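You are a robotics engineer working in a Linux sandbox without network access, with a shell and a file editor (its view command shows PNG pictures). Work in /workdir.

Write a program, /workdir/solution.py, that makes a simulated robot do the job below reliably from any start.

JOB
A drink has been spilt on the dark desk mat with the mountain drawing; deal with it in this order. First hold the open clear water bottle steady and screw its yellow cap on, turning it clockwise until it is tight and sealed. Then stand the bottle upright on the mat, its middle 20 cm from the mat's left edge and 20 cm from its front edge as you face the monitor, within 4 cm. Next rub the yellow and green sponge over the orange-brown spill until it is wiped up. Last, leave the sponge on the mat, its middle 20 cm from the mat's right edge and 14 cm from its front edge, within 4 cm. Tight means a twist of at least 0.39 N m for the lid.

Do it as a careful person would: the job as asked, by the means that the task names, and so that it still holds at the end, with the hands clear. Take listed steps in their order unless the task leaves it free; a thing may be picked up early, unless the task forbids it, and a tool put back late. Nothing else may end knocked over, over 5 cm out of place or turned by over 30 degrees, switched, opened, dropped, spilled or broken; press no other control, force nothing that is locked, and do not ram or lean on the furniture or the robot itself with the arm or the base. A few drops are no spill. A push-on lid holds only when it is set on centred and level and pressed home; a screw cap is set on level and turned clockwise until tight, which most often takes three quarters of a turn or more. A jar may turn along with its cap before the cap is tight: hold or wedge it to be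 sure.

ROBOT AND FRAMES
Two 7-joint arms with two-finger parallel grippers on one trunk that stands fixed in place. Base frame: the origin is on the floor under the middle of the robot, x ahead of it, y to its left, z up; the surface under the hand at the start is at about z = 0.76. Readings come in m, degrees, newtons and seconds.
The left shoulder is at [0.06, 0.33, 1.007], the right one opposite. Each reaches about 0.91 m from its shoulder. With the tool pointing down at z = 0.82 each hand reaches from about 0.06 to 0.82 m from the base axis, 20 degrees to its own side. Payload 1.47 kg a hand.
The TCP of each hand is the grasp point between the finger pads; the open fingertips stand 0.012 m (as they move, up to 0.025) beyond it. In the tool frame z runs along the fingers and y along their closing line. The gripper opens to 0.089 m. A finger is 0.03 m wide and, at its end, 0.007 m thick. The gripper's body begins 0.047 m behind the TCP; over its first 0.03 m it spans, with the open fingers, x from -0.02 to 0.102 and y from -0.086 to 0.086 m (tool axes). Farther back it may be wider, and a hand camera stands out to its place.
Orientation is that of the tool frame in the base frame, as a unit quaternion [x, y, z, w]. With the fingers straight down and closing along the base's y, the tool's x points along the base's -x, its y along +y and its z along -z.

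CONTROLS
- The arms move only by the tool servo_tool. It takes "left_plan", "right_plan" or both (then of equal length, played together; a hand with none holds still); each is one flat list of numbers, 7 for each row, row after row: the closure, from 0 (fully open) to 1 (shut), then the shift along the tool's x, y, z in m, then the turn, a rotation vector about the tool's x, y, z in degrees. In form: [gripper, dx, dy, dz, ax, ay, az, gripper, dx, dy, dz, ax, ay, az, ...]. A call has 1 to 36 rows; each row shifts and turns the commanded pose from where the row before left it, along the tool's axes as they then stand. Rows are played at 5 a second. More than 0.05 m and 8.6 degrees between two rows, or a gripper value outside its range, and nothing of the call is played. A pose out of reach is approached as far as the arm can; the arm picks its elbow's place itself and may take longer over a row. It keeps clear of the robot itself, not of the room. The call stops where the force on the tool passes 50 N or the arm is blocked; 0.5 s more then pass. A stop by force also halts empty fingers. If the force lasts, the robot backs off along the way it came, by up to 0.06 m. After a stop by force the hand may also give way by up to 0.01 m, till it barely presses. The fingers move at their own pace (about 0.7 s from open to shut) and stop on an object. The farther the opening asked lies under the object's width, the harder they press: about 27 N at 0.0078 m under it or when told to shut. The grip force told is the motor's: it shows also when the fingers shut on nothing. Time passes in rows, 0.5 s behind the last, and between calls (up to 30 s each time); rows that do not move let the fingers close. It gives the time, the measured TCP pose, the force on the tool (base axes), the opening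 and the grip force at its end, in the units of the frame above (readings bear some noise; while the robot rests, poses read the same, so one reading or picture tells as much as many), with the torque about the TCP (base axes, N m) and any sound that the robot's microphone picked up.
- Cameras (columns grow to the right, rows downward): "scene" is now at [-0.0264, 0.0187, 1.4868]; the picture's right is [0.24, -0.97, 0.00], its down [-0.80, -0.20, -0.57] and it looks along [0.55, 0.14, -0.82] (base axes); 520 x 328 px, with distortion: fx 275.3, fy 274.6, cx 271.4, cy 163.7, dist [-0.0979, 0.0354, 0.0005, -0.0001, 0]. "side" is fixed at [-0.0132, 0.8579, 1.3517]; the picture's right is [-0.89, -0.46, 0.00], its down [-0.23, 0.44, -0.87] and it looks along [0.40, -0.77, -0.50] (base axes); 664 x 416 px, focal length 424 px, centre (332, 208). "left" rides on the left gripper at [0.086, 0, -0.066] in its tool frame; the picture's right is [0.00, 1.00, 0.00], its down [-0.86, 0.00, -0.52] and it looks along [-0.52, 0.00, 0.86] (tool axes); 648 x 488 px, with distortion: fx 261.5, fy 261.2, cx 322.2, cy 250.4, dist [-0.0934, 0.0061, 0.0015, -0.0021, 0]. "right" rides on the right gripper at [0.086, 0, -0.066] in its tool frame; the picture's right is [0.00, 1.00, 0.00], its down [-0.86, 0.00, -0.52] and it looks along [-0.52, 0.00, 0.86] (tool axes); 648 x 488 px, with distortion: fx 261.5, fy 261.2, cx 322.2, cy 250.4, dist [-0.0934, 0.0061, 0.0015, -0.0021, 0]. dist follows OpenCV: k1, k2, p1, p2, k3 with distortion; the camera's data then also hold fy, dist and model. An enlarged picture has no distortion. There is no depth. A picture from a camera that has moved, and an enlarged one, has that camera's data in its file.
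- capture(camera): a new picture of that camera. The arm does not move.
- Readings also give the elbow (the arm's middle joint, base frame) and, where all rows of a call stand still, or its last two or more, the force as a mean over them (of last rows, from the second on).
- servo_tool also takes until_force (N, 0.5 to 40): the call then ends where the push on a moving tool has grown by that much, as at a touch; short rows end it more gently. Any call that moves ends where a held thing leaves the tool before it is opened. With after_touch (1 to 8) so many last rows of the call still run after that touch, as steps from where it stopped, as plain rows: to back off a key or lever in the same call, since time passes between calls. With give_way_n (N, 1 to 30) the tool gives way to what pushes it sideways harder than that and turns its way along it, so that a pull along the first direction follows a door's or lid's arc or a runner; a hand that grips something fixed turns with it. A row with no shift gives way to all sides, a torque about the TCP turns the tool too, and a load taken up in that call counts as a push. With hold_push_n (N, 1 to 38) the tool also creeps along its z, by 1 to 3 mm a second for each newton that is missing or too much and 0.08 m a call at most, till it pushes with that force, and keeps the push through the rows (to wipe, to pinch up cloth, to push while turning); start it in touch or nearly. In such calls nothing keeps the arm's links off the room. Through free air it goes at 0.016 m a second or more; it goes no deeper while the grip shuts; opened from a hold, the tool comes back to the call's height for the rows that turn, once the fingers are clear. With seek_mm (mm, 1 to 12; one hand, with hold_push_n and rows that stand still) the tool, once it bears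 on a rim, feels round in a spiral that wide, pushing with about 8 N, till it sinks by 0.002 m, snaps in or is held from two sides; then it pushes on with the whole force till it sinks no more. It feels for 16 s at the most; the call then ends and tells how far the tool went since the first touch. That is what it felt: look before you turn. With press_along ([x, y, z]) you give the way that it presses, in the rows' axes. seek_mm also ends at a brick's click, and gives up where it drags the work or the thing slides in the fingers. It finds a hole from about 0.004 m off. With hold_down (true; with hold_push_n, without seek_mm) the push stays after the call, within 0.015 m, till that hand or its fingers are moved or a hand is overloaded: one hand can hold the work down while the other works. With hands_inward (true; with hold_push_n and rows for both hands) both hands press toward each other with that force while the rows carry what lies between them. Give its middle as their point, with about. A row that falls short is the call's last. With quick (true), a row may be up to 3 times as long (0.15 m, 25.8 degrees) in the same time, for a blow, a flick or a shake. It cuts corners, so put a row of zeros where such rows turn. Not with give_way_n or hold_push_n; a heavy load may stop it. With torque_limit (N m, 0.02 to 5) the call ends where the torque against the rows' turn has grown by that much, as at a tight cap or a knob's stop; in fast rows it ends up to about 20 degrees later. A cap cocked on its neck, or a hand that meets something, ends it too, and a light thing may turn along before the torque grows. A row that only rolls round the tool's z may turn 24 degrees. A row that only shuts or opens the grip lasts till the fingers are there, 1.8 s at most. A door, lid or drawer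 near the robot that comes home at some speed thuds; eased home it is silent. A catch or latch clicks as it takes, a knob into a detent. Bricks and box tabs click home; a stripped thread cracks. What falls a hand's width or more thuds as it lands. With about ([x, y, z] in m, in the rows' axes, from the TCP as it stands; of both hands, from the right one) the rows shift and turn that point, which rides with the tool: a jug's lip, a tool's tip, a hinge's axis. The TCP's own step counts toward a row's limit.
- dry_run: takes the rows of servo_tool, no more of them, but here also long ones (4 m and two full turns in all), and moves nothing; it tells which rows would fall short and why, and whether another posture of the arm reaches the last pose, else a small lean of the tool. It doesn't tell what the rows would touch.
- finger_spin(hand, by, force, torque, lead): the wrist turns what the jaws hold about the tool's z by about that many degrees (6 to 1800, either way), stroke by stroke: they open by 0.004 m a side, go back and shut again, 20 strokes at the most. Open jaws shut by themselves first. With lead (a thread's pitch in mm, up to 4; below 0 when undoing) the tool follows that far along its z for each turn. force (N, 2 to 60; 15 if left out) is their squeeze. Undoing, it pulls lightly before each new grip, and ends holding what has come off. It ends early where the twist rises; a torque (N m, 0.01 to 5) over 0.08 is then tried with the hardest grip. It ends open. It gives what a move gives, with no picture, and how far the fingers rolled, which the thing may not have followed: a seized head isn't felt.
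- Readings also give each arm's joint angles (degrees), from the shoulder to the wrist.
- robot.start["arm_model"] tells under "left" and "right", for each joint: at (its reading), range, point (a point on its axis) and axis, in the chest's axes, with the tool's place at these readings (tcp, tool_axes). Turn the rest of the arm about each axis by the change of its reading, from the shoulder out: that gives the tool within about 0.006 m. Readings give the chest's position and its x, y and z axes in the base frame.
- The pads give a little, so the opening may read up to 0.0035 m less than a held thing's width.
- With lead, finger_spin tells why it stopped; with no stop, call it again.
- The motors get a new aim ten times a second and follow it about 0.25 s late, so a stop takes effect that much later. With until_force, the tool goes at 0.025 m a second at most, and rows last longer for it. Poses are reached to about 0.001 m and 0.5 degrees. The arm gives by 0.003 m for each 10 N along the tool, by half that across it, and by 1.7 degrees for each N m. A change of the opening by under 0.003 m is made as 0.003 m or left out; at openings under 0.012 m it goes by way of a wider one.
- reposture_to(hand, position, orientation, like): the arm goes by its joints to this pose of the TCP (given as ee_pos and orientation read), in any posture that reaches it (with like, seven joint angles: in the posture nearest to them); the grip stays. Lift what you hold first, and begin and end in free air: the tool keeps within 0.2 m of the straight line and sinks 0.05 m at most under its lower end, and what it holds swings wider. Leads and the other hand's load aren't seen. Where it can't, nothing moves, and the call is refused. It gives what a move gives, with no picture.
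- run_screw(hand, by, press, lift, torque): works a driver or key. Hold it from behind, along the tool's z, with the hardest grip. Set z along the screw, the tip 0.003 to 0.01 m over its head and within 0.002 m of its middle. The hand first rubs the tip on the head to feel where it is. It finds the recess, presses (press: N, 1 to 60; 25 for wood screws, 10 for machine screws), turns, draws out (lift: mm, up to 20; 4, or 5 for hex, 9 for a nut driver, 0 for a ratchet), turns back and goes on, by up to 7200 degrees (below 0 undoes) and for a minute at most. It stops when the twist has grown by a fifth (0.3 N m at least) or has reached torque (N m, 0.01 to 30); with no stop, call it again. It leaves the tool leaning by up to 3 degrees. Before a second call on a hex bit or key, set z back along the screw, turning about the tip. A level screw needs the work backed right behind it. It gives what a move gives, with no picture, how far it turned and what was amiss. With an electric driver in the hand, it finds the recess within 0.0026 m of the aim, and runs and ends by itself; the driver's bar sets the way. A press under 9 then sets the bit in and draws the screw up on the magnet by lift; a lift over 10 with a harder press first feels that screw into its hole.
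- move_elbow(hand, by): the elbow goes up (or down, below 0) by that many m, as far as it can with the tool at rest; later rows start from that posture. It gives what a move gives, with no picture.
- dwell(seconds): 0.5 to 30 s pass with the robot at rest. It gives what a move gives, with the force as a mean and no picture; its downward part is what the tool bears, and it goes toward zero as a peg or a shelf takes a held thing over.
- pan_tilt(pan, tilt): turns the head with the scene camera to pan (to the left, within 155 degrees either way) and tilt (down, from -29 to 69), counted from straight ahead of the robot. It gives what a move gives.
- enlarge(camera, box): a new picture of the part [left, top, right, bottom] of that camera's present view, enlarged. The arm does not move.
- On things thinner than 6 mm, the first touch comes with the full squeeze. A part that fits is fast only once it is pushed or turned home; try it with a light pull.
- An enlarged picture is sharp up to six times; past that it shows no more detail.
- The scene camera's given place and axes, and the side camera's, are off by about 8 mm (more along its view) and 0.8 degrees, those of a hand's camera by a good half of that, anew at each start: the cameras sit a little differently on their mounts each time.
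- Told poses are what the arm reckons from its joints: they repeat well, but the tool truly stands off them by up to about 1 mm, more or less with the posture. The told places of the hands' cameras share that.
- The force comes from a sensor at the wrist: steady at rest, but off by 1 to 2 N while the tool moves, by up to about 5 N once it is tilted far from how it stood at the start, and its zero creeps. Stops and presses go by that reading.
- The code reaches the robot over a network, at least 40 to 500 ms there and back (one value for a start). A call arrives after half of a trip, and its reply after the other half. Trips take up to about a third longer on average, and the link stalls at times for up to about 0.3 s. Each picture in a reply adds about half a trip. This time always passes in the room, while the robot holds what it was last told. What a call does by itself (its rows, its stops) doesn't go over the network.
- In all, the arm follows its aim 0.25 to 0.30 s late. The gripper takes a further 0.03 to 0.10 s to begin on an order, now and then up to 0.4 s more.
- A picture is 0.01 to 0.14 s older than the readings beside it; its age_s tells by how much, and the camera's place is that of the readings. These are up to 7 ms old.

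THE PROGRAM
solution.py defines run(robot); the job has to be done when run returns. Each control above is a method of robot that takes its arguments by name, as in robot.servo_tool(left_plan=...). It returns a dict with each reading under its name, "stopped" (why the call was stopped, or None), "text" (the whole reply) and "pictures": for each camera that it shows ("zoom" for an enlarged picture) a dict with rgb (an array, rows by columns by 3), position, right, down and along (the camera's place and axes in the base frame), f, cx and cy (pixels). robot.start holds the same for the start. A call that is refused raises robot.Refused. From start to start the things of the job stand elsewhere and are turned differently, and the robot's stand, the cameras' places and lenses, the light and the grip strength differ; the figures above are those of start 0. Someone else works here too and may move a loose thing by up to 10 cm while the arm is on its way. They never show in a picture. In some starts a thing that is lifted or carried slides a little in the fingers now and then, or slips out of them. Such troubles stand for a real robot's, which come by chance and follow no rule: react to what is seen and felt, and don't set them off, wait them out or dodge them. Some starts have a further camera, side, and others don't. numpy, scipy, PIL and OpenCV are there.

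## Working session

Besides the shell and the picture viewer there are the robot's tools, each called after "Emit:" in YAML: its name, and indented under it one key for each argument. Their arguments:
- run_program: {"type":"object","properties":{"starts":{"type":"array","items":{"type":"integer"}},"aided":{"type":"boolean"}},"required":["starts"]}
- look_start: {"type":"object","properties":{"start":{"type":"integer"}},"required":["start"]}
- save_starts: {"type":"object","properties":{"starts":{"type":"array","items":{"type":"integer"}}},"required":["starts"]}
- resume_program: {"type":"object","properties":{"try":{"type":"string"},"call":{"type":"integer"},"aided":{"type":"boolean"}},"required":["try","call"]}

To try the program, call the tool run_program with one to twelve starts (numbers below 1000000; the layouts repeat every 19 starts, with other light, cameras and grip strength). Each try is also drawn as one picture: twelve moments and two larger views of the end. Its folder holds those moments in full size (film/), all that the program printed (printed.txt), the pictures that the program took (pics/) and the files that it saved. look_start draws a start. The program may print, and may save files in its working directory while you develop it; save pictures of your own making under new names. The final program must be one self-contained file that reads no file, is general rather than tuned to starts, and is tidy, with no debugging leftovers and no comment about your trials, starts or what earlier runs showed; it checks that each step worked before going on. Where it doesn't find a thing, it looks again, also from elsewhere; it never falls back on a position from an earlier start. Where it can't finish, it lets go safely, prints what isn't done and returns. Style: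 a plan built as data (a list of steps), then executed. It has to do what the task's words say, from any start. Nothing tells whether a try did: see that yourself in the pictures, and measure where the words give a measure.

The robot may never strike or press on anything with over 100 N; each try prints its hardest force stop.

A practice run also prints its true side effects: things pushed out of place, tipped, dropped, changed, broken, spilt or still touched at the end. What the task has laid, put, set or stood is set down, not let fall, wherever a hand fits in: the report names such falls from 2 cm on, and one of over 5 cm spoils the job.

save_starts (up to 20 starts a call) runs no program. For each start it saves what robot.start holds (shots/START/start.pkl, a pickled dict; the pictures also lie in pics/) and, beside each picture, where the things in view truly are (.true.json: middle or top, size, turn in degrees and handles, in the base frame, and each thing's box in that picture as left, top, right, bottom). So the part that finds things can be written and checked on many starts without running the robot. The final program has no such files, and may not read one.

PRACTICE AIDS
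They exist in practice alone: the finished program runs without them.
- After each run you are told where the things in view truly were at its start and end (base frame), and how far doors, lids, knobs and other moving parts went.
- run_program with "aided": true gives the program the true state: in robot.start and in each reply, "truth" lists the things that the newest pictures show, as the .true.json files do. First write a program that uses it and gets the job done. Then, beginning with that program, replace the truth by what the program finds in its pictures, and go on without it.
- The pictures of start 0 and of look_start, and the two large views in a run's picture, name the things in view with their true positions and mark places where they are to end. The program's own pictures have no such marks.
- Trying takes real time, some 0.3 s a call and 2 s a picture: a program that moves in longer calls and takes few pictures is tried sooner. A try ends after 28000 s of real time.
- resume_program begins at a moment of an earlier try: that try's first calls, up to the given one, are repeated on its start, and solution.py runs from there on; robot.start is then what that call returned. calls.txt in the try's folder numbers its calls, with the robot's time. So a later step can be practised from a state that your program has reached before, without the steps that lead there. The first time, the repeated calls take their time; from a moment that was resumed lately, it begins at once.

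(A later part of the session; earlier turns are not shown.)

```bash
cd /workdir && sed -n 420,830p solution.py
```

```text
            first, first_turn = sight(first_wrist), turned(self.yaw)
            second, second_turn = sight(second_wrist), turned(self.yaw)
            error = second_turn @ np.linalg.solve(first_turn - second_turn, first - second)
            if length(error) < 0.025:
                self.mount -= self.axes.inv().apply(level(error))
            if length(error) < 0.012:
                return second - error
        raise Trouble(f"the sightings of the {self.side} camera disagree")

    def row(self, shift=(0, 0, 0), turn=(0, 0, 0)):
        return [np.clip(1 - self.opening / FULL_OPENING, 0, 1), *shift, *turn]

    def play(self, rows, **options):
        """Play the rows; False if something stopped them."""
        for first in range(0, len(rows), ROWS_PER_CALL):
            wrist = self.joints[6]
            plan = np.ravel(rows[first:first + ROWS_PER_CALL]).tolist()
            reply = self.link.call("servo_tool", **{f"{self.side}_plan": plan}, **options)
            self.note_axes(self.yaw + self.sign * (self.joints[6] - wrist))
            if reply["stopped"]:
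                return False
        return True

    def move(self, position, yaw=None, pitch=90.0, speed=0.15, **options):
        """Go straight to the pose; False if something stopped the hand."""
        yaw = self.yaw if yaw is None else yaw
        way = position - self.position
        turn = max(np.hypot(yaw - self.yaw, pitch - self.pitch),
                   np.degrees((self.axes.inv() * tool_axes(yaw, pitch, self.lean)).magnitude()))
        count = int(max(length(way) / (speed * ROW_TIME), turn / ROW_TURN)) + 1
        axes, rows = self.axes, []
        for angles in np.linspace([self.yaw, self.pitch], [yaw, pitch], count + 1)[1:]:
            step = (axes.inv() * tool_axes(*angles, self.lean)).as_rotvec(degrees=True)
            step /= max(1, length(step) / (ROW_TURN + 1))
            rows.append(self.row(axes.inv().apply(way / count), step))
            axes = axes * Rotation.from_rotvec(step, degrees=True)
        return self.play(rows + [self.row()], **options)

    def go(self, position, yaw=None, pitch=90.0, speed=0.15):
        """Move through free air and make sure of arriving."""
        if not self.move(position, yaw, pitch, speed) or length(position - self.position) > 0.01:
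            raise Trouble(f"the {self.side} hand did not get to {np.round(position, 3)}")

    def rise(self, height):
        if self.height < height - 0.005:
            self.go(self.within_reach(above(self.position, height)), pitch=self.pitch)

    def grip(self, opening, steps=1, rise=0.0):
        """Set the opening in so many steps, drawing the hand back by rise meanwhile."""
        rows = []
        for self.opening in np.linspace(self.width, opening, steps + 1)[1:]:
            rows.append(self.row((0, 0, -rise / steps)))
        self.play(rows + [self.row()] * 2)

    def roll(self, angle, per_row, rest=0, **options):
        """Turn clockwise about the fingers' axis, then rest for some rows."""
        count = int(abs(angle) / per_row) + 1
        return self.play([self.row(turn=(0, 0, angle / count))] * count + [self.row()] * rest, **options)

    def reposture(self, position, yaw, pitch, like):
        self.link.call("reposture_to", hand=self.side, position=position.tolist(),
                       orientation=tool_axes(yaw, pitch).as_quat().tolist(), like=[float(a) for a in like])
        self.note_axes(yaw)
        if length(position - self.position) > 0.01:
            raise Trouble(f"the {self.side} arm did not change its posture")

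    def point_down(self, position, yaw):
        """Go to the downward pose in the posture with the elbow up."""
        outward = self.outward(position)
        wrist = self.sign * (yaw - outward) - 180
        self.reposture(position, yaw, 90.0, (-self.sign * outward, -15, 0, 115, 0, 85, wrist))


# ---------------------------------------------------------------- the job

# Where the things are to end, in the mat's frame.
BOTTLE_GOAL = np.array([0.20 - MAT_HALF[0], MAT_HALF[1] - 0.20])
SPONGE_GOAL = np.array([0.14 - MAT_HALF[0], 0.20 - MAT_HALF[1]])
GOAL_TOLERANCE = 0.025

HIGH = 0.37                  # a hand at this height is clear of everything on the mat
HOVER = 0.06                 # the left hand measures a rim from this far over it
OVER_NECK = RING_HEIGHT + HOVER
HOLD_HEIGHT = 0.111
HOLD_PITCH = 25.0
HOLD_SHORT = 0.003           # the grasp point stays this short of the bottle's axis
HOLD_POSTURE = (10, 0, 10, 130, 110, 40, 30)
APPROACH = (0.14, 0.10, 0.065, 0.033, HOLD_SHORT)
CARRY_LIFT = 0.010
CAP_OPENING = 0.05
CAP_DROP = 0.026             # of the held cap's underside below the grasp point
TIP_REACH = 0.023            # of the fingertips past the grasp point, at that opening
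FINGER_CORNER = np.array([-0.015, 0, TIP_REACH])
WRIST_EASY, WRIST_WOUND, WRIST_END = -135.0, 145.0, -165.0
TIGHT_TWIST = 0.39
AIMED_TWIST = 0.52
SPONGE_GRIP_HEIGHT = 0.029
SPONGE_CARRY_HEIGHT = 0.048
SPONGE_OPENING = 0.08
SPONGE_SQUEEZED = 0.03
WIPE_PUSH = 7.0

# The holding hand and forearm seen from above: (distance behind the bottle, radius).
HOLDER_OUTLINE = ((0.0, 0.05), (0.055, 0.08), (0.12, 0.06), (0.2, 0.09))
# Corners of the open downward hand with its camera: (along its yaw, to either side).
SPONGE_HAND_OUTLINE = ((0.04, 0.055), (0.02, 0.082), (-0.02, 0.082), (-0.12, 0.02))


class Job:
    """What is known of the desk, and the steps that change it."""

    def __init__(self, robot):
        self.link = Link(robot)
        self.left, self.right = Hand(self.link, "left"), Hand(self.link, "right")
        self.mat = self.bottle = self.cap = self.sponge = self.spill = None
        self.holding_bottle = False
        self.unloaded = 0.0               # upward force reading of the right hand before it took the bottle
        self.held_cap = None              # middle of its underside in the left tool's axes, while it is held
        self.cap_upturned = False
        self.capped = False
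        self.cap_sunk = 0.0               # how far the cap has run down the thread since it was set on
        self.sponge_squeeze = 0.0         # grip force on the sponge when it was taken; 0 while it is not held

    # ------------------------------------------------------------ looking

    def lookouts(self, hand):
        """Views of the mat from where the hand is, from the head, then from several other places."""
        if hand.pitch > 80:
            yield hand.look()
        yield self.link.look("scene")
        hand.rise(HIGH)
        for x, y, wrist in ((-0.08, 0.2, -135), (-0.13, 0.04, -135), (0.0, 0.3, -60), (0.03, 0.1, -100)):
            place = self.mat.place([x, y * hand.sign])
            hand.move(above(place, HIGH + 0.03), hand.yaw_at(place, wrist))
            yield hand.look()

    def search(self, name, hand, see):
        for view in self.lookouts(hand):
            found = see(view, self.mat.middle, MAT_HALF + 0.06)
            if found is not None:
                return found
        raise Trouble(f"the {name} is nowhere to be seen")

    def see_neck(self, view, middle, half):
        if not self.capped:
            return see_ring(view, middle, half)
        cap = see_cap(view, middle, half, RING_HEIGHT + 0.002)
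        return None if cap is None else cap.middle

    def park(self, hand):
        """Bring the downward hand up and to its own side."""
        place = hand.shoulder + [0.3, -0.1 * hand.sign]
        hand.rise(HIGH)
        hand.go(above(place, HIGH + 0.03))
        hand.point_down(above(place, HIGH + 0.03), hand.yaw_at(place, WRIST_EASY))

    def survey(self):
        """Find the mat and the things on it."""
        for hand in (self.left, self.right):
            self.park(hand)
        for pan, tilt in ((0, 56), (20, 50), (-20, 62)):
            self.link.call("pan_tilt", pan=pan, tilt=tilt)
            views = [self.link.look(camera) for camera in ("right", "left", "scene")]
            self.mat = see_mat(views)
            if self.mat is not None:
                break
            for hand in (self.left, self.right):
                hand.go(hand.position + [0, 0.02 * hand.sign, 0.05])
        else:
            raise Trouble("the mat is nowhere to be seen")
        self.spill = self.search("spill", self.right, lambda view, *_: see_spill(view, self.mat))
        self.right.calibrate(self.sight_spill, WRIST_EASY + 180, WRIST_EASY)
        self.park(self.right)
        self.sponge = self.search("sponge", self.right, see_sponge)
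        self.bottle = self.search("bottle", self.left, self.see_neck)
        self.cap = self.search("cap", self.left, see_cap).middle

    def sight_spill(self, wrist):
        """Measure the spill from straight above it and give its middle."""
        middle = self.spill.mean(axis=0)
        self.right.go(above(middle, OVER_NECK + 0.02), self.right.yaw_at(middle, wrist))
        spill = see_spill(self.right.look(), self.mat)
        if spill is not None:
            self.spill = spill
        return self.spill.mean(axis=0)

    def sight_neck(self, wrist=None):
        """Measure the bottle's place from just over its neck, following it if it has been moved."""
        for _ in range(5):
            yaw = self.left.yaw if wrist is None else self.left.yaw_at(self.bottle, wrist)
            target = self.left.within_reach(above(self.bottle, OVER_NECK))
            if length(target - self.left.position) > 0.01 or abs(yaw - self.left.yaw) > 5:
                self.left.rise(OVER_NECK)
                if self.left.height > OVER_NECK + 0.02:
                    self.left.go(self.left.within_reach(above(self.bottle, self.left.height)), yaw)
                self.left.go(target, yaw)
            view = self.left.look()
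            rough = self.see_neck(view, self.bottle, 0.055)
            if rough is None:
                rough = self.see_neck(view, self.bottle, 0.15)
            exact = None if rough is None else see_rim(view, rough, RING_HEIGHT, RING_RADIUS)
            if rough is not None and length(rough - self.bottle) > 0.02:
                self.bottle = rough
            elif exact is None:
                self.left.rise(HIGH)
                self.bottle = self.search("bottle", self.left, self.see_neck)
            else:
                self.bottle = exact
                return exact
        raise Trouble("the bottle's neck cannot be measured")

    # ------------------------------------------------------------ the bottle

    def hold_yaw(self, place):
        """The direction in which the right hand reaches for a bottle that stands at place."""
        def awkwardness(slant):
            way = unit(self.right.outward(place) + slant)
            rearmost = max(self.mat.local(place - back * way)[0] + radius for back, radius in HOLDER_OUTLINE[1:])
            fold = length(place - 0.34 * way - self.right.shoulder)
            return abs(slant - 25) + 1500 * max(rearmost - SHELF_FRONT + 0.01, 0) + 1000 * max(0.24 - fold, 0)
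        return self.right.outward(place) + min(range(0, 61, 5), key=awkwardness)

    def hold_pose(self, place, yaw, back=HOLD_SHORT, lift=0.0):
        return above(place - back * unit(yaw), HOLD_HEIGHT + lift), yaw, HOLD_PITCH

    def ready_pose(self):
        """Where the right arm changes between pointing down and pointing sideways."""
        return above(self.right.shoulder + [0.36, 0.09], HIGH - 0.02), 50.0, HOLD_PITCH

    def approach_bottle(self):
        """Bring the open right hand around the bottle in short steps; False if it was moved meanwhile."""
        place, yaw = self.bottle, self.hold_yaw(self.bottle)
        self.right.go(*self.hold_pose(place, yaw, APPROACH[0], 0.07))
        self.right.go(*self.hold_pose(place, yaw, APPROACH[0]), speed=0.1)
        for back in APPROACH[1:]:
            if length(self.sight_neck() - place) > 0.004:
                return False
            if not self.right.move(*self.hold_pose(place, yaw, back), speed=0.025, until_force=2.5):
                return False
        return length(self.sight_neck() - place) < 0.004

    def back_off(self):
        """Draw the open right hand straight back and up."""
        right = self.right
        along = (self.bottle - right.position[:2]) @ unit(right.yaw)
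        behind = right.position[:2] - np.clip(0.11 - along, 0, 0.13) * unit(right.yaw)
        right.go(above(behind, HOLD_HEIGHT + 0.005), pitch=HOLD_PITCH, speed=0.08)
        right.go(*self.ready_pose())

    def hold_bottle(self):
        """Take the bottle from the side with the right hand, while the left one watches it."""
        if self.holding_bottle:
            return
        if self.right.pitch > 80:
            self.park(self.left)
            self.right.reposture(*self.ready_pose(), HOLD_POSTURE)
        self.left.grip(CAP_OPENING)
        self.bottle = self.left.calibrate(self.sight_neck, WRIST_EASY + 90, WRIST_EASY)
        for _ in range(5):
            if self.approach_bottle():
                self.close_on_bottle()
                if self.holding_bottle:
                    return
                self.right.grip(FULL_OPENING, steps=3)
            self.back_off()
            self.sight_neck()
        raise Trouble("the right hand gets no hold of the bottle")

    def close_on_bottle(self):
        self.unloaded = self.right.force[2]
        self.right.grip(2 * BOTTLE_RADIUS - 0.006, steps=5)
        self.right.grip(0.0)
        self.holding_bottle = abs(self.right.width + 0.004 - 2 * BOTTLE_RADIUS) < 0.006

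    def let_go_of_bottle(self):
        """Set the bottle down if it is lifted, open the right hand and take it away."""
        right = self.right
        if right.pitch > 80 or right.height > OVER_NECK:
            return
        if self.holding_bottle and right.height > HOLD_HEIGHT + 0.003:
            right.move(above(right.position, HOLD_HEIGHT - 0.002), pitch=HOLD_PITCH, speed=0.008, until_force=2.5)
        right.grip(FULL_OPENING, steps=6)
        self.holding_bottle = False
        self.back_off()

    def watch_from(self, place):
        """Have the left hand wait high over place, and see whether the sponge is still where it was."""
        self.left.rise(HIGH)
        self.left.go(self.left.within_reach(above(place, HIGH)), self.left.yaw_at(place, WRIST_EASY))
        for view in (self.link.look("scene"), self.left.look()):
            self.sponge = see_sponge(view, self.sponge.middle, 0.18) or self.sponge

    def carry_bottle(self, goal):
        """Carry the bottle just over the mat; wherever it sags, stand it down and take it anew."""
        right = self.right
        for _ in range(8):
            self.hold_bottle()
            start, start_yaw = self.bottle, right.yaw
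            self.watch_from(max(start, goal, key=lambda place: place[1]))
            lift = CARRY_LIFT + (0 if self.way_is_free(start, goal) else SPONGE_HEIGHT)
            carried = right.move(*self.hold_pose(start, start_yaw, lift=lift), speed=0.02)
            count = int(length(goal - start) / 0.04) + 1
            for share in np.linspace(0, 1, count + 1)[1:]:
                if not carried or self.unloaded - right.force[2] < 0.6 * BOTTLE_WEIGHT:
                    break
                yaw = start_yaw + share * (self.hold_yaw(goal) - start_yaw)
                pose = self.hold_pose(start + share * (goal - start), yaw, lift=lift)
                carried = right.move(*pose, speed=0.025, until_force=2.0)
            self.stand_bottle_down()
            if length(self.bottle - goal) < 0.01:
                return
        raise Trouble("the bottle cannot be carried")

    def stand_bottle_down(self):
        """Lower the bottle onto the mat, let it find its own stand and hold it again."""
        right = self.right
        right.move(above(right.position, HOLD_HEIGHT - 0.002), pitch=HOLD_PITCH, speed=0.008, until_force=2.5)
        right.grip(FULL_OPENING, steps=7)
        self.holding_bottle = False
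        self.bottle = expected = right.position[:2] + HOLD_SHORT * unit(right.yaw)
        if length(self.sight_neck(WRIST_EASY) - expected) < 0.012:
            right.go(*self.hold_pose(self.bottle, right.yaw), speed=0.03)
            self.close_on_bottle()
        if not self.holding_bottle:
            right.grip(FULL_OPENING, steps=3)
            self.back_off()

    def way_is_free(self, start, goal):
        """Whether the bottle's foot passes the sponge and the loose cap without coming nearer than it may."""
        ends = self.sponge.middle + np.outer([-0.02, 0.02], unit(self.sponge.yaw))
        things = [(end, 0.04) for end in ends] + ([] if self.capped else [(self.cap, CAP_RADIUS)])
        return all(distance_to_path(place, start, goal) >= min(radius + BOTTLE_RADIUS + 0.015, length(place - start))
                   for place, radius in things)

    def is_clear(self, place, radius):
        """Whether a thing of that radius can stand at place, off the spill and the sponge."""
        return (length(self.spill - place).min() > radius + 0.015
                and length(self.sponge.middle - place) > radius + 0.07)

    def room_for_cap(self, bottle, cap):
        """The gap between the left hand at the cap and the right hand at the bottle."""
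        camera = cap - 0.1 * unit(self.left.yaw_at(cap, WRIST_WOUND))
        wrist = cap - 0.076 * unit(self.left.outward(cap))
        way = unit(self.hold_yaw(bottle))
        return min(length(bottle - back * way - place) - radius - size
                   for back, radius in HOLDER_OUTLINE
                   for place, size in ((cap, 0.065), (camera, 0.03), (wrist, 0.055)))

    def suits_screwing(self, place, margin=0.0):
        """Whether the left hand can turn freely over a bottle at place."""
        return self.mat.local(place)[0] < 0.115 - margin and length(place - self.left.shoulder) < 0.625 - margin

    def make_room(self):
        """Hold the bottle at a spot that leaves the left hand room, shifting it if need be."""
        for _ in range(4):
            self.hold_bottle()
            if self.suits_screwing(self.bottle) and self.room_for_cap(self.bottle, self.cap) > 0.015:
                return
            spots = self.mat.place(grid([-0.01, 0.1], [0.1, 0.26], 0.02)).reshape(-1, 2)
            spots = [spot for spot in spots if self.is_clear(spot, BOTTLE_RADIUS) and self.suits_screwing(spot, 0.02)
                     and length(spot - self.right.shoulder) > 0.47
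                     and length(spot - self.mat.place(BOTTLE_GOAL)) > 0.07]
            self.carry_bottle(min(spots, key=lambda spot: length(spot - self.bottle)
                                  + 20 * max(0.028 - self.room_for_cap(spot, self.cap), 0)
                                  + 0.2 * (not self.way_is_free(self.bottle, spot))))
        raise Trouble("there is no room to take the cap")

    # ------------------------------------------------------------ the cap

    def sight_cap(self, wrist):
        """Measure the cap from just over it; False if it does not lie flat where it was seen."""
        left = self.left
        yaw = left.yaw_at(self.cap, wrist)
        left.rise(OVER_NECK)
        left.go(above(self.cap, OVER_NECK), yaw)
        outline = see_cap(left.look(), self.cap, 0.06)
        if outline is None:
            return False
        if outline.short < 0.8 * outline.long:
            self.topple_cap(outline)
            return False
        for _ in range(3):
            left.go(above(self.cap, HOVER), yaw, speed=0.1)
            view = left.look()
            outline = see_cap(view, self.cap, 0.05)
            exact = None if outline is None else see_rim(view, outline.middle, 0.0, CAP_RADIUS)
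            if exact is None:
                return False
            self.cap, self.cap_upturned = exact, see_hollow(view, exact)
            if length(self.cap - left.position[:2]) < 0.01:
                return True
        return False

    def topple_cap(self, outline):
        """Lay a cap that stands on its edge flat, by stroking over it with the shut fingers."""
        left = self.left
        way = max(unit(outline.yaw + np.array([-90, 90])), key=lambda side: side @ (self.bottle - outline.middle))
        start, end = above(outline.middle + np.outer([-0.035, 0.005], way), TIP_REACH + 1.6 * CAP_RADIUS)
        left.grip(0.0)
        left.go(above(start, HOVER + 0.03), speed=0.1)
        if left.move(start, speed=0.025, until_force=3):
            left.move(end, speed=0.015, until_force=3)
        left.rise(OVER_NECK)
        left.grip(CAP_OPENING)

    def turn_cap_over(self):
        """Take the held, upturned cap to the free left end of the mat and right it in two quarter turns."""
        left = self.left
        yaw = self.mat.yaw + 90
        spot = max(self.mat.place([[-0.11, 0.37], [0.05, 0.37]]), key=lambda place: length(place - self.bottle))
        if distance_to_path(self.bottle, spot, spot - 0.08 * unit(yaw)) < 0.13:
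```

```bash
cd /workdir && sed -n 830,1213p solution.py
```

```text
        if distance_to_path(self.bottle, spot, spot - 0.08 * unit(yaw)) < 0.13:
            raise Trouble("there is no room to turn the cap over")
        if not (left.move(above(self.cap, OVER_NECK)) and left.move(above(spot, OVER_NECK), yaw)):
            return
        self.cap = spot
        self.let_go_of_cap()
        if self.sight_cap(left.wrist_at(spot, yaw)) and self.tip_cap(CAP_HEIGHT / 2, CAP_RADIUS):
            self.tip_cap(CAP_RADIUS, CAP_HEIGHT / 2)

    def tip_cap(self, height_before, height_after):
        """Tip the cap by a quarter turn where it lies; the heights are those of its middle."""
        left = self.left
        first_pitch, last_pitch, up = 150.0, 60.0, np.array([0, 0, 1.0])
        grasp = above(self.cap, 0) - tool_axes(left.yaw, first_pitch).apply(FINGER_CORNER)
        left.go(grasp + 0.035 * up, pitch=first_pitch)
        left.move(grasp - 0.006 * up, pitch=first_pitch, speed=0.012, until_force=3)
        left.go(left.position + 0.002 * up, pitch=first_pitch)
        if not self.close_on_cap(self.cap):
            return False
        middle = left.axes.inv().apply(above(self.cap, height_before) - left.position)
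        release = above(self.cap, height_after) - tool_axes(left.yaw, last_pitch).apply(middle)
        if not (left.move(grasp + 0.025 * up, pitch=first_pitch) and left.move(release + 0.025 * up, pitch=last_pitch)):
            return False
        left.move(release - 0.006 * up, pitch=last_pitch, speed=0.012, until_force=2)
        left.grip(CAP_OPENING, steps=4)
        self.held_cap = None
        left.go(above(self.cap, HOVER))
        return True

    def pinch_cap(self):
        """Feel for the mat beside the cap and close on the cap; False if the fingers do not get it."""
        left = self.left
        left.go(above(self.cap, TIP_REACH + CAP_HEIGHT + 0.005), speed=0.05)
        left.move(above(self.cap, TIP_REACH - 0.008), speed=0.012, until_force=3)
        if left.height > TIP_REACH + 0.006:
            return False
        left.go(above(self.cap, left.height + CAP_DROP - TIP_REACH))
        return self.close_on_cap(self.cap)

    def close_on_cap(self, place):
        left = self.left
        left.grip(2 * CAP_RADIUS - 0.002, steps=4)
        left.grip(0.0)
        self.held_cap = np.array([(left.position[:2] - place) @ unit(left.yaw), 0, CAP_DROP])
        return self.has_cap()

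    def has_cap(self):
        return abs(self.left.width - 2 * CAP_RADIUS) < 0.003

    def cap_in_hand(self, guess, doubts):
        """Where the camera sees the held cap, in the tool's axes."""
        left = self.left
        view = left.look()
        for doubt in doubts:
            seen = see_held_cap(view, left.position + left.axes.apply(guess), doubt)
            if seen is not None and self.has_cap():
                return left.axes.inv().apply(seen - left.position)
        return None

    def carry_cap(self, wrist):
        """Bring the cap over the neck and see how it has slid; False if it is lost or has slid too far."""
        left = self.left
        before = self.cap_in_hand(self.held_cap, (0.014, 0.02))
        if (before is None or not left.move(above(self.cap, OVER_NECK))
                or not left.move(above(self.bottle, OVER_NECK), left.yaw_at(self.bottle, wrist))):
            return False
        after = self.cap_in_hand(before, (0.004, 0.012))
        if after is None:
            return False
        if length(after - before) > 0.003:
            self.held_cap += (after - before) * [1, 0, 1]
        return abs(self.held_cap[0]) < 0.011 and abs(self.held_cap[2] - CAP_DROP) < 0.0055

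    def seat_cap(self):
        """Lower the held cap onto the neck, pushing and then feeling round if it catches on the rim."""
        left = self.left
        seat = above(self.bottle, SEAT_HEIGHT) - left.axes.apply(self.held_cap)
        if not left.move(seat + [0, 0, 0.016], speed=0.03):
            return False
        left.move(seat - [0, 0, 0.006], speed=0.008, until_force=3)
        for feeling in ({}, {"seek_mm": 5}):
            if left.position[2] > seat[2] + 0.002:
                left.play([left.row()] * 6, hold_push_n=6, **feeling)
        self.capped = abs(left.position[2] - seat[2]) < 0.0035 and self.has_cap()
        self.cap_sunk = 0.0
        return self.capped

    def let_go_of_cap(self):
        """Leave the cap on the neck, or set it back where it was taken from, and raise the left hand."""
        left = self.left
        if self.held_cap is None:
            return
        if not self.capped and left.width > CAP_HEIGHT / 2 and left.squeeze > 8:
            if length(left.position[:2] - self.cap) > 0.02:
                left.rise(OVER_NECK)
                left.move(above(self.cap, OVER_NECK))
            if length(left.position[:2] - self.cap) < 0.02:
                left.move(above(self.cap, min(CAP_DROP + 0.025, left.height)))
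                left.move(above(self.cap, TIP_REACH), speed=0.012, until_force=3)
        left.grip(CAP_OPENING, steps=4)
        self.held_cap = None
        left.rise(OVER_NECK)

    def set_cap_on(self):
        """Fetch the cap and set it level on the neck of the held bottle."""
        wrist = WRIST_WOUND
        for _ in range(8):
            if self.capped:
                return
            if self.cap is None:
                self.cap = self.search("cap", self.left, see_cap).middle
            self.make_room()
            self.bottle = self.left.calibrate(self.sight_neck, wrist - 180, wrist)
            if self.sight_cap(wrist):
                if not self.pinch_cap():
                    wrist = WRIST_WOUND - (WRIST_WOUND - wrist + 45) % 135
                elif self.cap_upturned:
                    self.turn_cap_over()
                elif self.carry_cap(wrist) and self.seat_cap():
                    return
            self.let_go_of_cap()
            self.park(self.left)
            self.cap = None
        raise Trouble("the cap does not get onto the neck")

    def take_cap_on_neck(self):
        """Have the left hand hold the seated cap squarely, taking it anew if it does not."""
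        left = self.left
        if self.held_cap is None or length(above(self.bottle, SEAT_HEIGHT + CAP_DROP) - left.position) > 0.003:
            self.let_go_of_cap()
            self.hold_bottle()
            left.go(above(self.bottle, OVER_NECK), left.yaw_at(self.bottle, WRIST_WOUND))
            left.move(above(self.bottle, SEAT_HEIGHT + CAP_DROP), speed=0.02, until_force=3)
            if not self.close_on_cap(self.bottle):
                self.let_go_of_cap()
                self.capped, self.cap = False, None
                raise Trouble("the cap has left the neck")

    def tighten_cap(self):
        """Turn the cap down briskly while it runs free, then in small steps until it is tight."""
        left = self.left
        self.set_cap_on()
        self.take_cap_on_neck()
        left.play([left.row()] * 3, hold_push_n=4)
        rest, top = left.torque[2], left.height
        twists = [0.0]
        while len(twists) < 18 and twists[-1] < AIMED_TWIST:
            if left.joints[6] < WRIST_END + 8:
                left.grip(CAP_OPENING)
                left.roll(-150, 15)
                left.grip(0.0, steps=4)
            if twists[-1] < 0.08:
                if len(twists) > 5:
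                    break
                left.roll(min(left.joints[6] - WRIST_END - 4, 200), 6, hold_push_n=4, torque_limit=0.12)
            left.roll(3.5, 2, rest=2)
            twists.append(left.torque[2] - rest)
        self.cap_sunk += top - left.height
        if max(twists) < TIGHT_TWIST or self.cap_sunk < 0.0012:
            self.unscrew_cap()
            raise Trouble("the cap does not run down its thread and get tight")
        self.let_go_of_cap()
        self.sight_neck()

    def unscrew_cap(self):
        """Turn the cap back and, if it comes free, lift it off."""
        left = self.left
        left.roll(left.joints[6] - WRIST_WOUND - 15, 6, hold_push_n=1)
        self.capped = not left.move(above(left.position, OVER_NECK), speed=0.01, until_force=4)

    def stand_bottle(self):
        """Stand the bottle at its place and take both hands away."""
        self.carry_bottle(self.mat.place(BOTTLE_GOAL))
        self.let_go_of_bottle()
        if length(self.sight_neck() - self.mat.place(BOTTLE_GOAL)) > GOAL_TOLERANCE:
            raise Trouble("the bottle does not stand at its place")
        self.park(self.left)

    # ------------------------------------------------------------ the sponge

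    def turn_to_sponge(self):
        """Have the right hand point down with the sponge's yaw, high over the mat and well off the monitor."""
        right, middle = self.right, self.sponge.middle
        right.rise(HIGH - 0.05)
        right.point_down(above(right.shoulder + [0.31, 0.15], HIGH - 0.03),
                         right.yaw_at(middle, right.wrist_at(middle, self.sponge_yaw())))

    def sponge_yaw(self):
        """The yaw along the sponge that keeps the camera on the robot's side."""
        return wrap(2 * (self.sponge.yaw - self.mat.yaw + 15)) / 2 + self.mat.yaw - 15

    def shelf_gap(self):
        """The gap between the shelf and the open hand around the sponge."""
        corners = np.array([[x, y] for x, y in SPONGE_HAND_OUTLINE for y in (y, -y)])
        return SHELF_FRONT - self.mat.local(self.sponge.middle + corners @ turned(self.sponge_yaw()).T)[:, 0].max()

    def over_sponge(self, height):
        """The point at that height from which the right hand's fingers aim at the sponge."""
        back = np.tan(np.radians(self.right.lean)) * (height - SPONGE_GRIP_HEIGHT)
        return above(self.sponge.middle - [back, 0], height)

    def draw_sponge_out(self):
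        """Bring the leaning hand away from the shelf, with the sponge if it has it, and straighten it."""
        right = self.right
        right.move(right.position + [-0.06, 0, 0.008], speed=0.04)
        self.let_go_of_sponge()
        right.rise(0.25)
        right.lean = 0.0

    def take_sponge(self):
        """Take the sponge from above, across its width."""
        right = self.right
        for _ in range(7):
            if self.sponge_squeeze:
                return
            if right.pitch < 80 or abs(wrap(self.sponge_yaw() - right.yaw)) > 25:
                self.turn_to_sponge()
            right.rise(0.25)
            self.sponge = self.search("sponge", right, see_sponge)
            turn = wrap(2 * (self.sponge.yaw - right.yaw)) / 2
            if abs(turn) < 30:
                right.grip(SPONGE_OPENING)
                if self.shelf_gap() < 0.005:
                    right.lean = np.clip(-700 * self.shelf_gap(), 10, 22)
                right.go(self.over_sponge(0.25), right.yaw + turn)
                self.pinch_sponge()
                if right.lean:
                    self.draw_sponge_out()
        if not self.sponge_squeeze:
            raise Trouble("the right hand gets no hold of the sponge")

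    def pinch_sponge(self):
        """Go down around the sponge, looking again on the way, and squeeze it if it is still there."""
        right = self.right
        for height in (0.16, SPONGE_HEIGHT + 0.06, SPONGE_HEIGHT + 0.035, SPONGE_GRIP_HEIGHT):
            yaw = right.yaw + wrap(2 * (self.sponge.yaw - right.yaw)) / 2
            rest = right.torque
            right.move(self.over_sponge(height), yaw, speed=0.025, until_force=3)
            seen = see_sponge(right.look(), self.sponge.middle, 0.17) or self.sponge
            if length(seen.middle - self.sponge.middle) > 0.02:
                return
            if right.height > height + 0.003 + 0.012 * np.radians(right.lean):
                # If one finger has come down on the sponge, aim farther toward that finger from now on.
                tipping = right.axes.inv().apply(right.torque - rest)[0]
                if height == SPONGE_GRIP_HEIGHT and abs(tipping) > 0.04:
                    right.mount[1] -= 0.005 * np.sign(tipping)
                return
            self.sponge = seen
        right.grip(SPONGE_SIZE[1], steps=3, rise=0.001)
        right.grip(SPONGE_SQUEEZED, steps=4, rise=0.003)
        if right.squeeze > 4:
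            self.sponge_squeeze = float(right.squeeze)
        else:
            right.grip(SPONGE_OPENING, steps=4)

    def has_sponge(self):
        return self.right.squeeze > 0.55 * self.sponge_squeeze

    def easy_yaw(self, place):
        """A yaw at place that leaves the right wrist about as it is, but off its stops."""
        return self.right.yaw_at(place, np.clip(self.right.joints[6], -140, 140))

    def bring_sponge(self, place, yaw):
        """Carry the sponge low to place and set it on the mat; False if it has slipped."""
        right = self.right
        for point in (right.position[:2], place):
            if not right.move(above(point, SPONGE_CARRY_HEIGHT), yaw if point is place else None, speed=0.1):
                return False
        right.move(above(place, SPONGE_GRIP_HEIGHT), speed=0.015, until_force=3)
        return self.has_sponge() and right.position[2] < MAT_Z + SPONGE_CARRY_HEIGHT - 0.003

    def let_go_of_sponge(self):
        right = self.right
        if self.sponge_squeeze:
            right.move(above(right.position, SPONGE_GRIP_HEIGHT + 0.004), speed=0.015, until_force=3)
            right.grip(FULL_OPENING, steps=6)
            self.sponge, self.sponge_squeeze = Box(right.position[:2], right.yaw, *SPONGE_SIZE), 0.0
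            right.rise(0.25)

    def rub(self, margin):
        """Rub to and fro over the whole spill, along the fingers' closing line; False if the sponge slips."""
        right = self.right
        yaw = self.easy_yaw(self.spill.mean(axis=0))
        spill = self.spill @ turned(yaw)
        low, high = spill.min(axis=0) - margin, spill.max(axis=0) + margin
        first, last = low[0] + SPONGE_SIZE[0] / 2, high[0] - SPONGE_SIZE[0] / 2
        step = (high[1] - low[1]) / 6
        strokes = ([right.row((0, step, 0))] * 6 + [right.row((0, -step, 0))] * 6) * 6
        for lane in np.linspace(first, last, int(abs(last - first) / 0.055) + 2):
            if not (self.bring_sponge(turned(yaw) @ [lane, low[1]], yaw)
                    and right.play([right.row((0, 0, 0.001))] * 3, hold_push_n=WIPE_PUSH)
                    and right.play(strokes, hold_push_n=WIPE_PUSH)):
                return False
        return self.has_sponge()

    def spill_is_gone(self):
        low, high = self.spill.min(axis=0), self.spill.max(axis=0)
        places = grid((low + high) / 2, (high - low) / 2 + 0.028, 0.001)
        return (see_film(self.link.look_closely("scene", above(places, 0)), places) < 0.00003
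                or see_film(self.link.look_closely("left", above(places, 0)), places) < 0.00003)

    def wipe_spill(self):
        """Rub the sponge over the spill until no trace of it is to be seen."""
        self.turn_to_sponge()
        spill = see_spill(self.right.look(), self.mat)
        if spill is not None:
            self.spill = np.vstack([self.spill, spill])
        aside = self.mat.place(SPONGE_GOAL)
        for attempt in range(10):
            self.take_sponge()
            rubbed = self.rub(0.025 + 0.001 * attempt)
            if rubbed and self.bring_sponge(aside, self.easy_yaw(aside)) and self.spill_is_gone():
                return
            self.let_go_of_sponge()
        raise Trouble("a trace of the spill stays on the mat")

    def leave_sponge(self):
        """Set the sponge down at its place and take the hand away."""
        goal = self.mat.place(SPONGE_GOAL)
        for _ in range(5):
            self.take_sponge()
            if length(self.right.position[:2] - goal) > 0.005:
                self.bring_sponge(goal, self.easy_yaw(goal))
            self.let_go_of_sponge()
            self.sponge = self.search("sponge", self.right, see_sponge)
            if length(self.sponge.middle - goal) < GOAL_TOLERANCE:
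                self.park(self.right)
                return
        raise Trouble("the sponge does not lie at its place")

    # ------------------------------------------------------------ ending

    def check_places(self):
        """With both hands away, see that bottle and sponge are still at their places, or put them back."""
        self.bottle = self.search("bottle", self.left, self.see_neck)
        if length(self.bottle - self.mat.place(BOTTLE_GOAL)) > GOAL_TOLERANCE:
            self.stand_bottle()
            self.turn_to_sponge()
        self.sponge = self.search("sponge", self.right, see_sponge)
        if length(self.sponge.middle - self.mat.place(SPONGE_GOAL)) > GOAL_TOLERANCE:
            self.leave_sponge()

    def let_go(self):
        """Set down whatever is held and take both hands up from the mat."""
        for release in (self.let_go_of_cap, lambda: self.left.rise(HIGH),
                        self.let_go_of_bottle, self.let_go_of_sponge, lambda: self.right.rise(0.25)):
            try:
                release()
            except Trouble as trouble:
                print(f"While letting go: {trouble}.")
        self.right.lean = 0.0


PLAN = [
    ("find the mat and the things on it", Job.survey),
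    ("hold the bottle steady", Job.hold_bottle),
    ("set the cap on the bottle", Job.set_cap_on),
    ("screw the cap tight", Job.tighten_cap),
    ("stand the bottle at its place", Job.stand_bottle),
    ("wipe up the spill", Job.wipe_spill),
    ("leave the sponge at its place", Job.leave_sponge),
    ("check that all has stayed in place", Job.check_places),
]


def carry_out(job, name, step):
    """Try a step a few times, letting go of everything after each failure."""
    for _ in range(3):
        try:
            step(job)
            print(f"Done: {name}.")
            return True
        except Trouble as trouble:
            print(f"Could not {name}: {trouble}.")
            job.let_go()
    return False


def run(robot):
    job = Job(robot)
    for index, (name, step) in enumerate(PLAN):
        if not carry_out(job, name, step):
            print(f"Not done: {'; '.join(name for name, _ in PLAN[index:])}.")
            return
```

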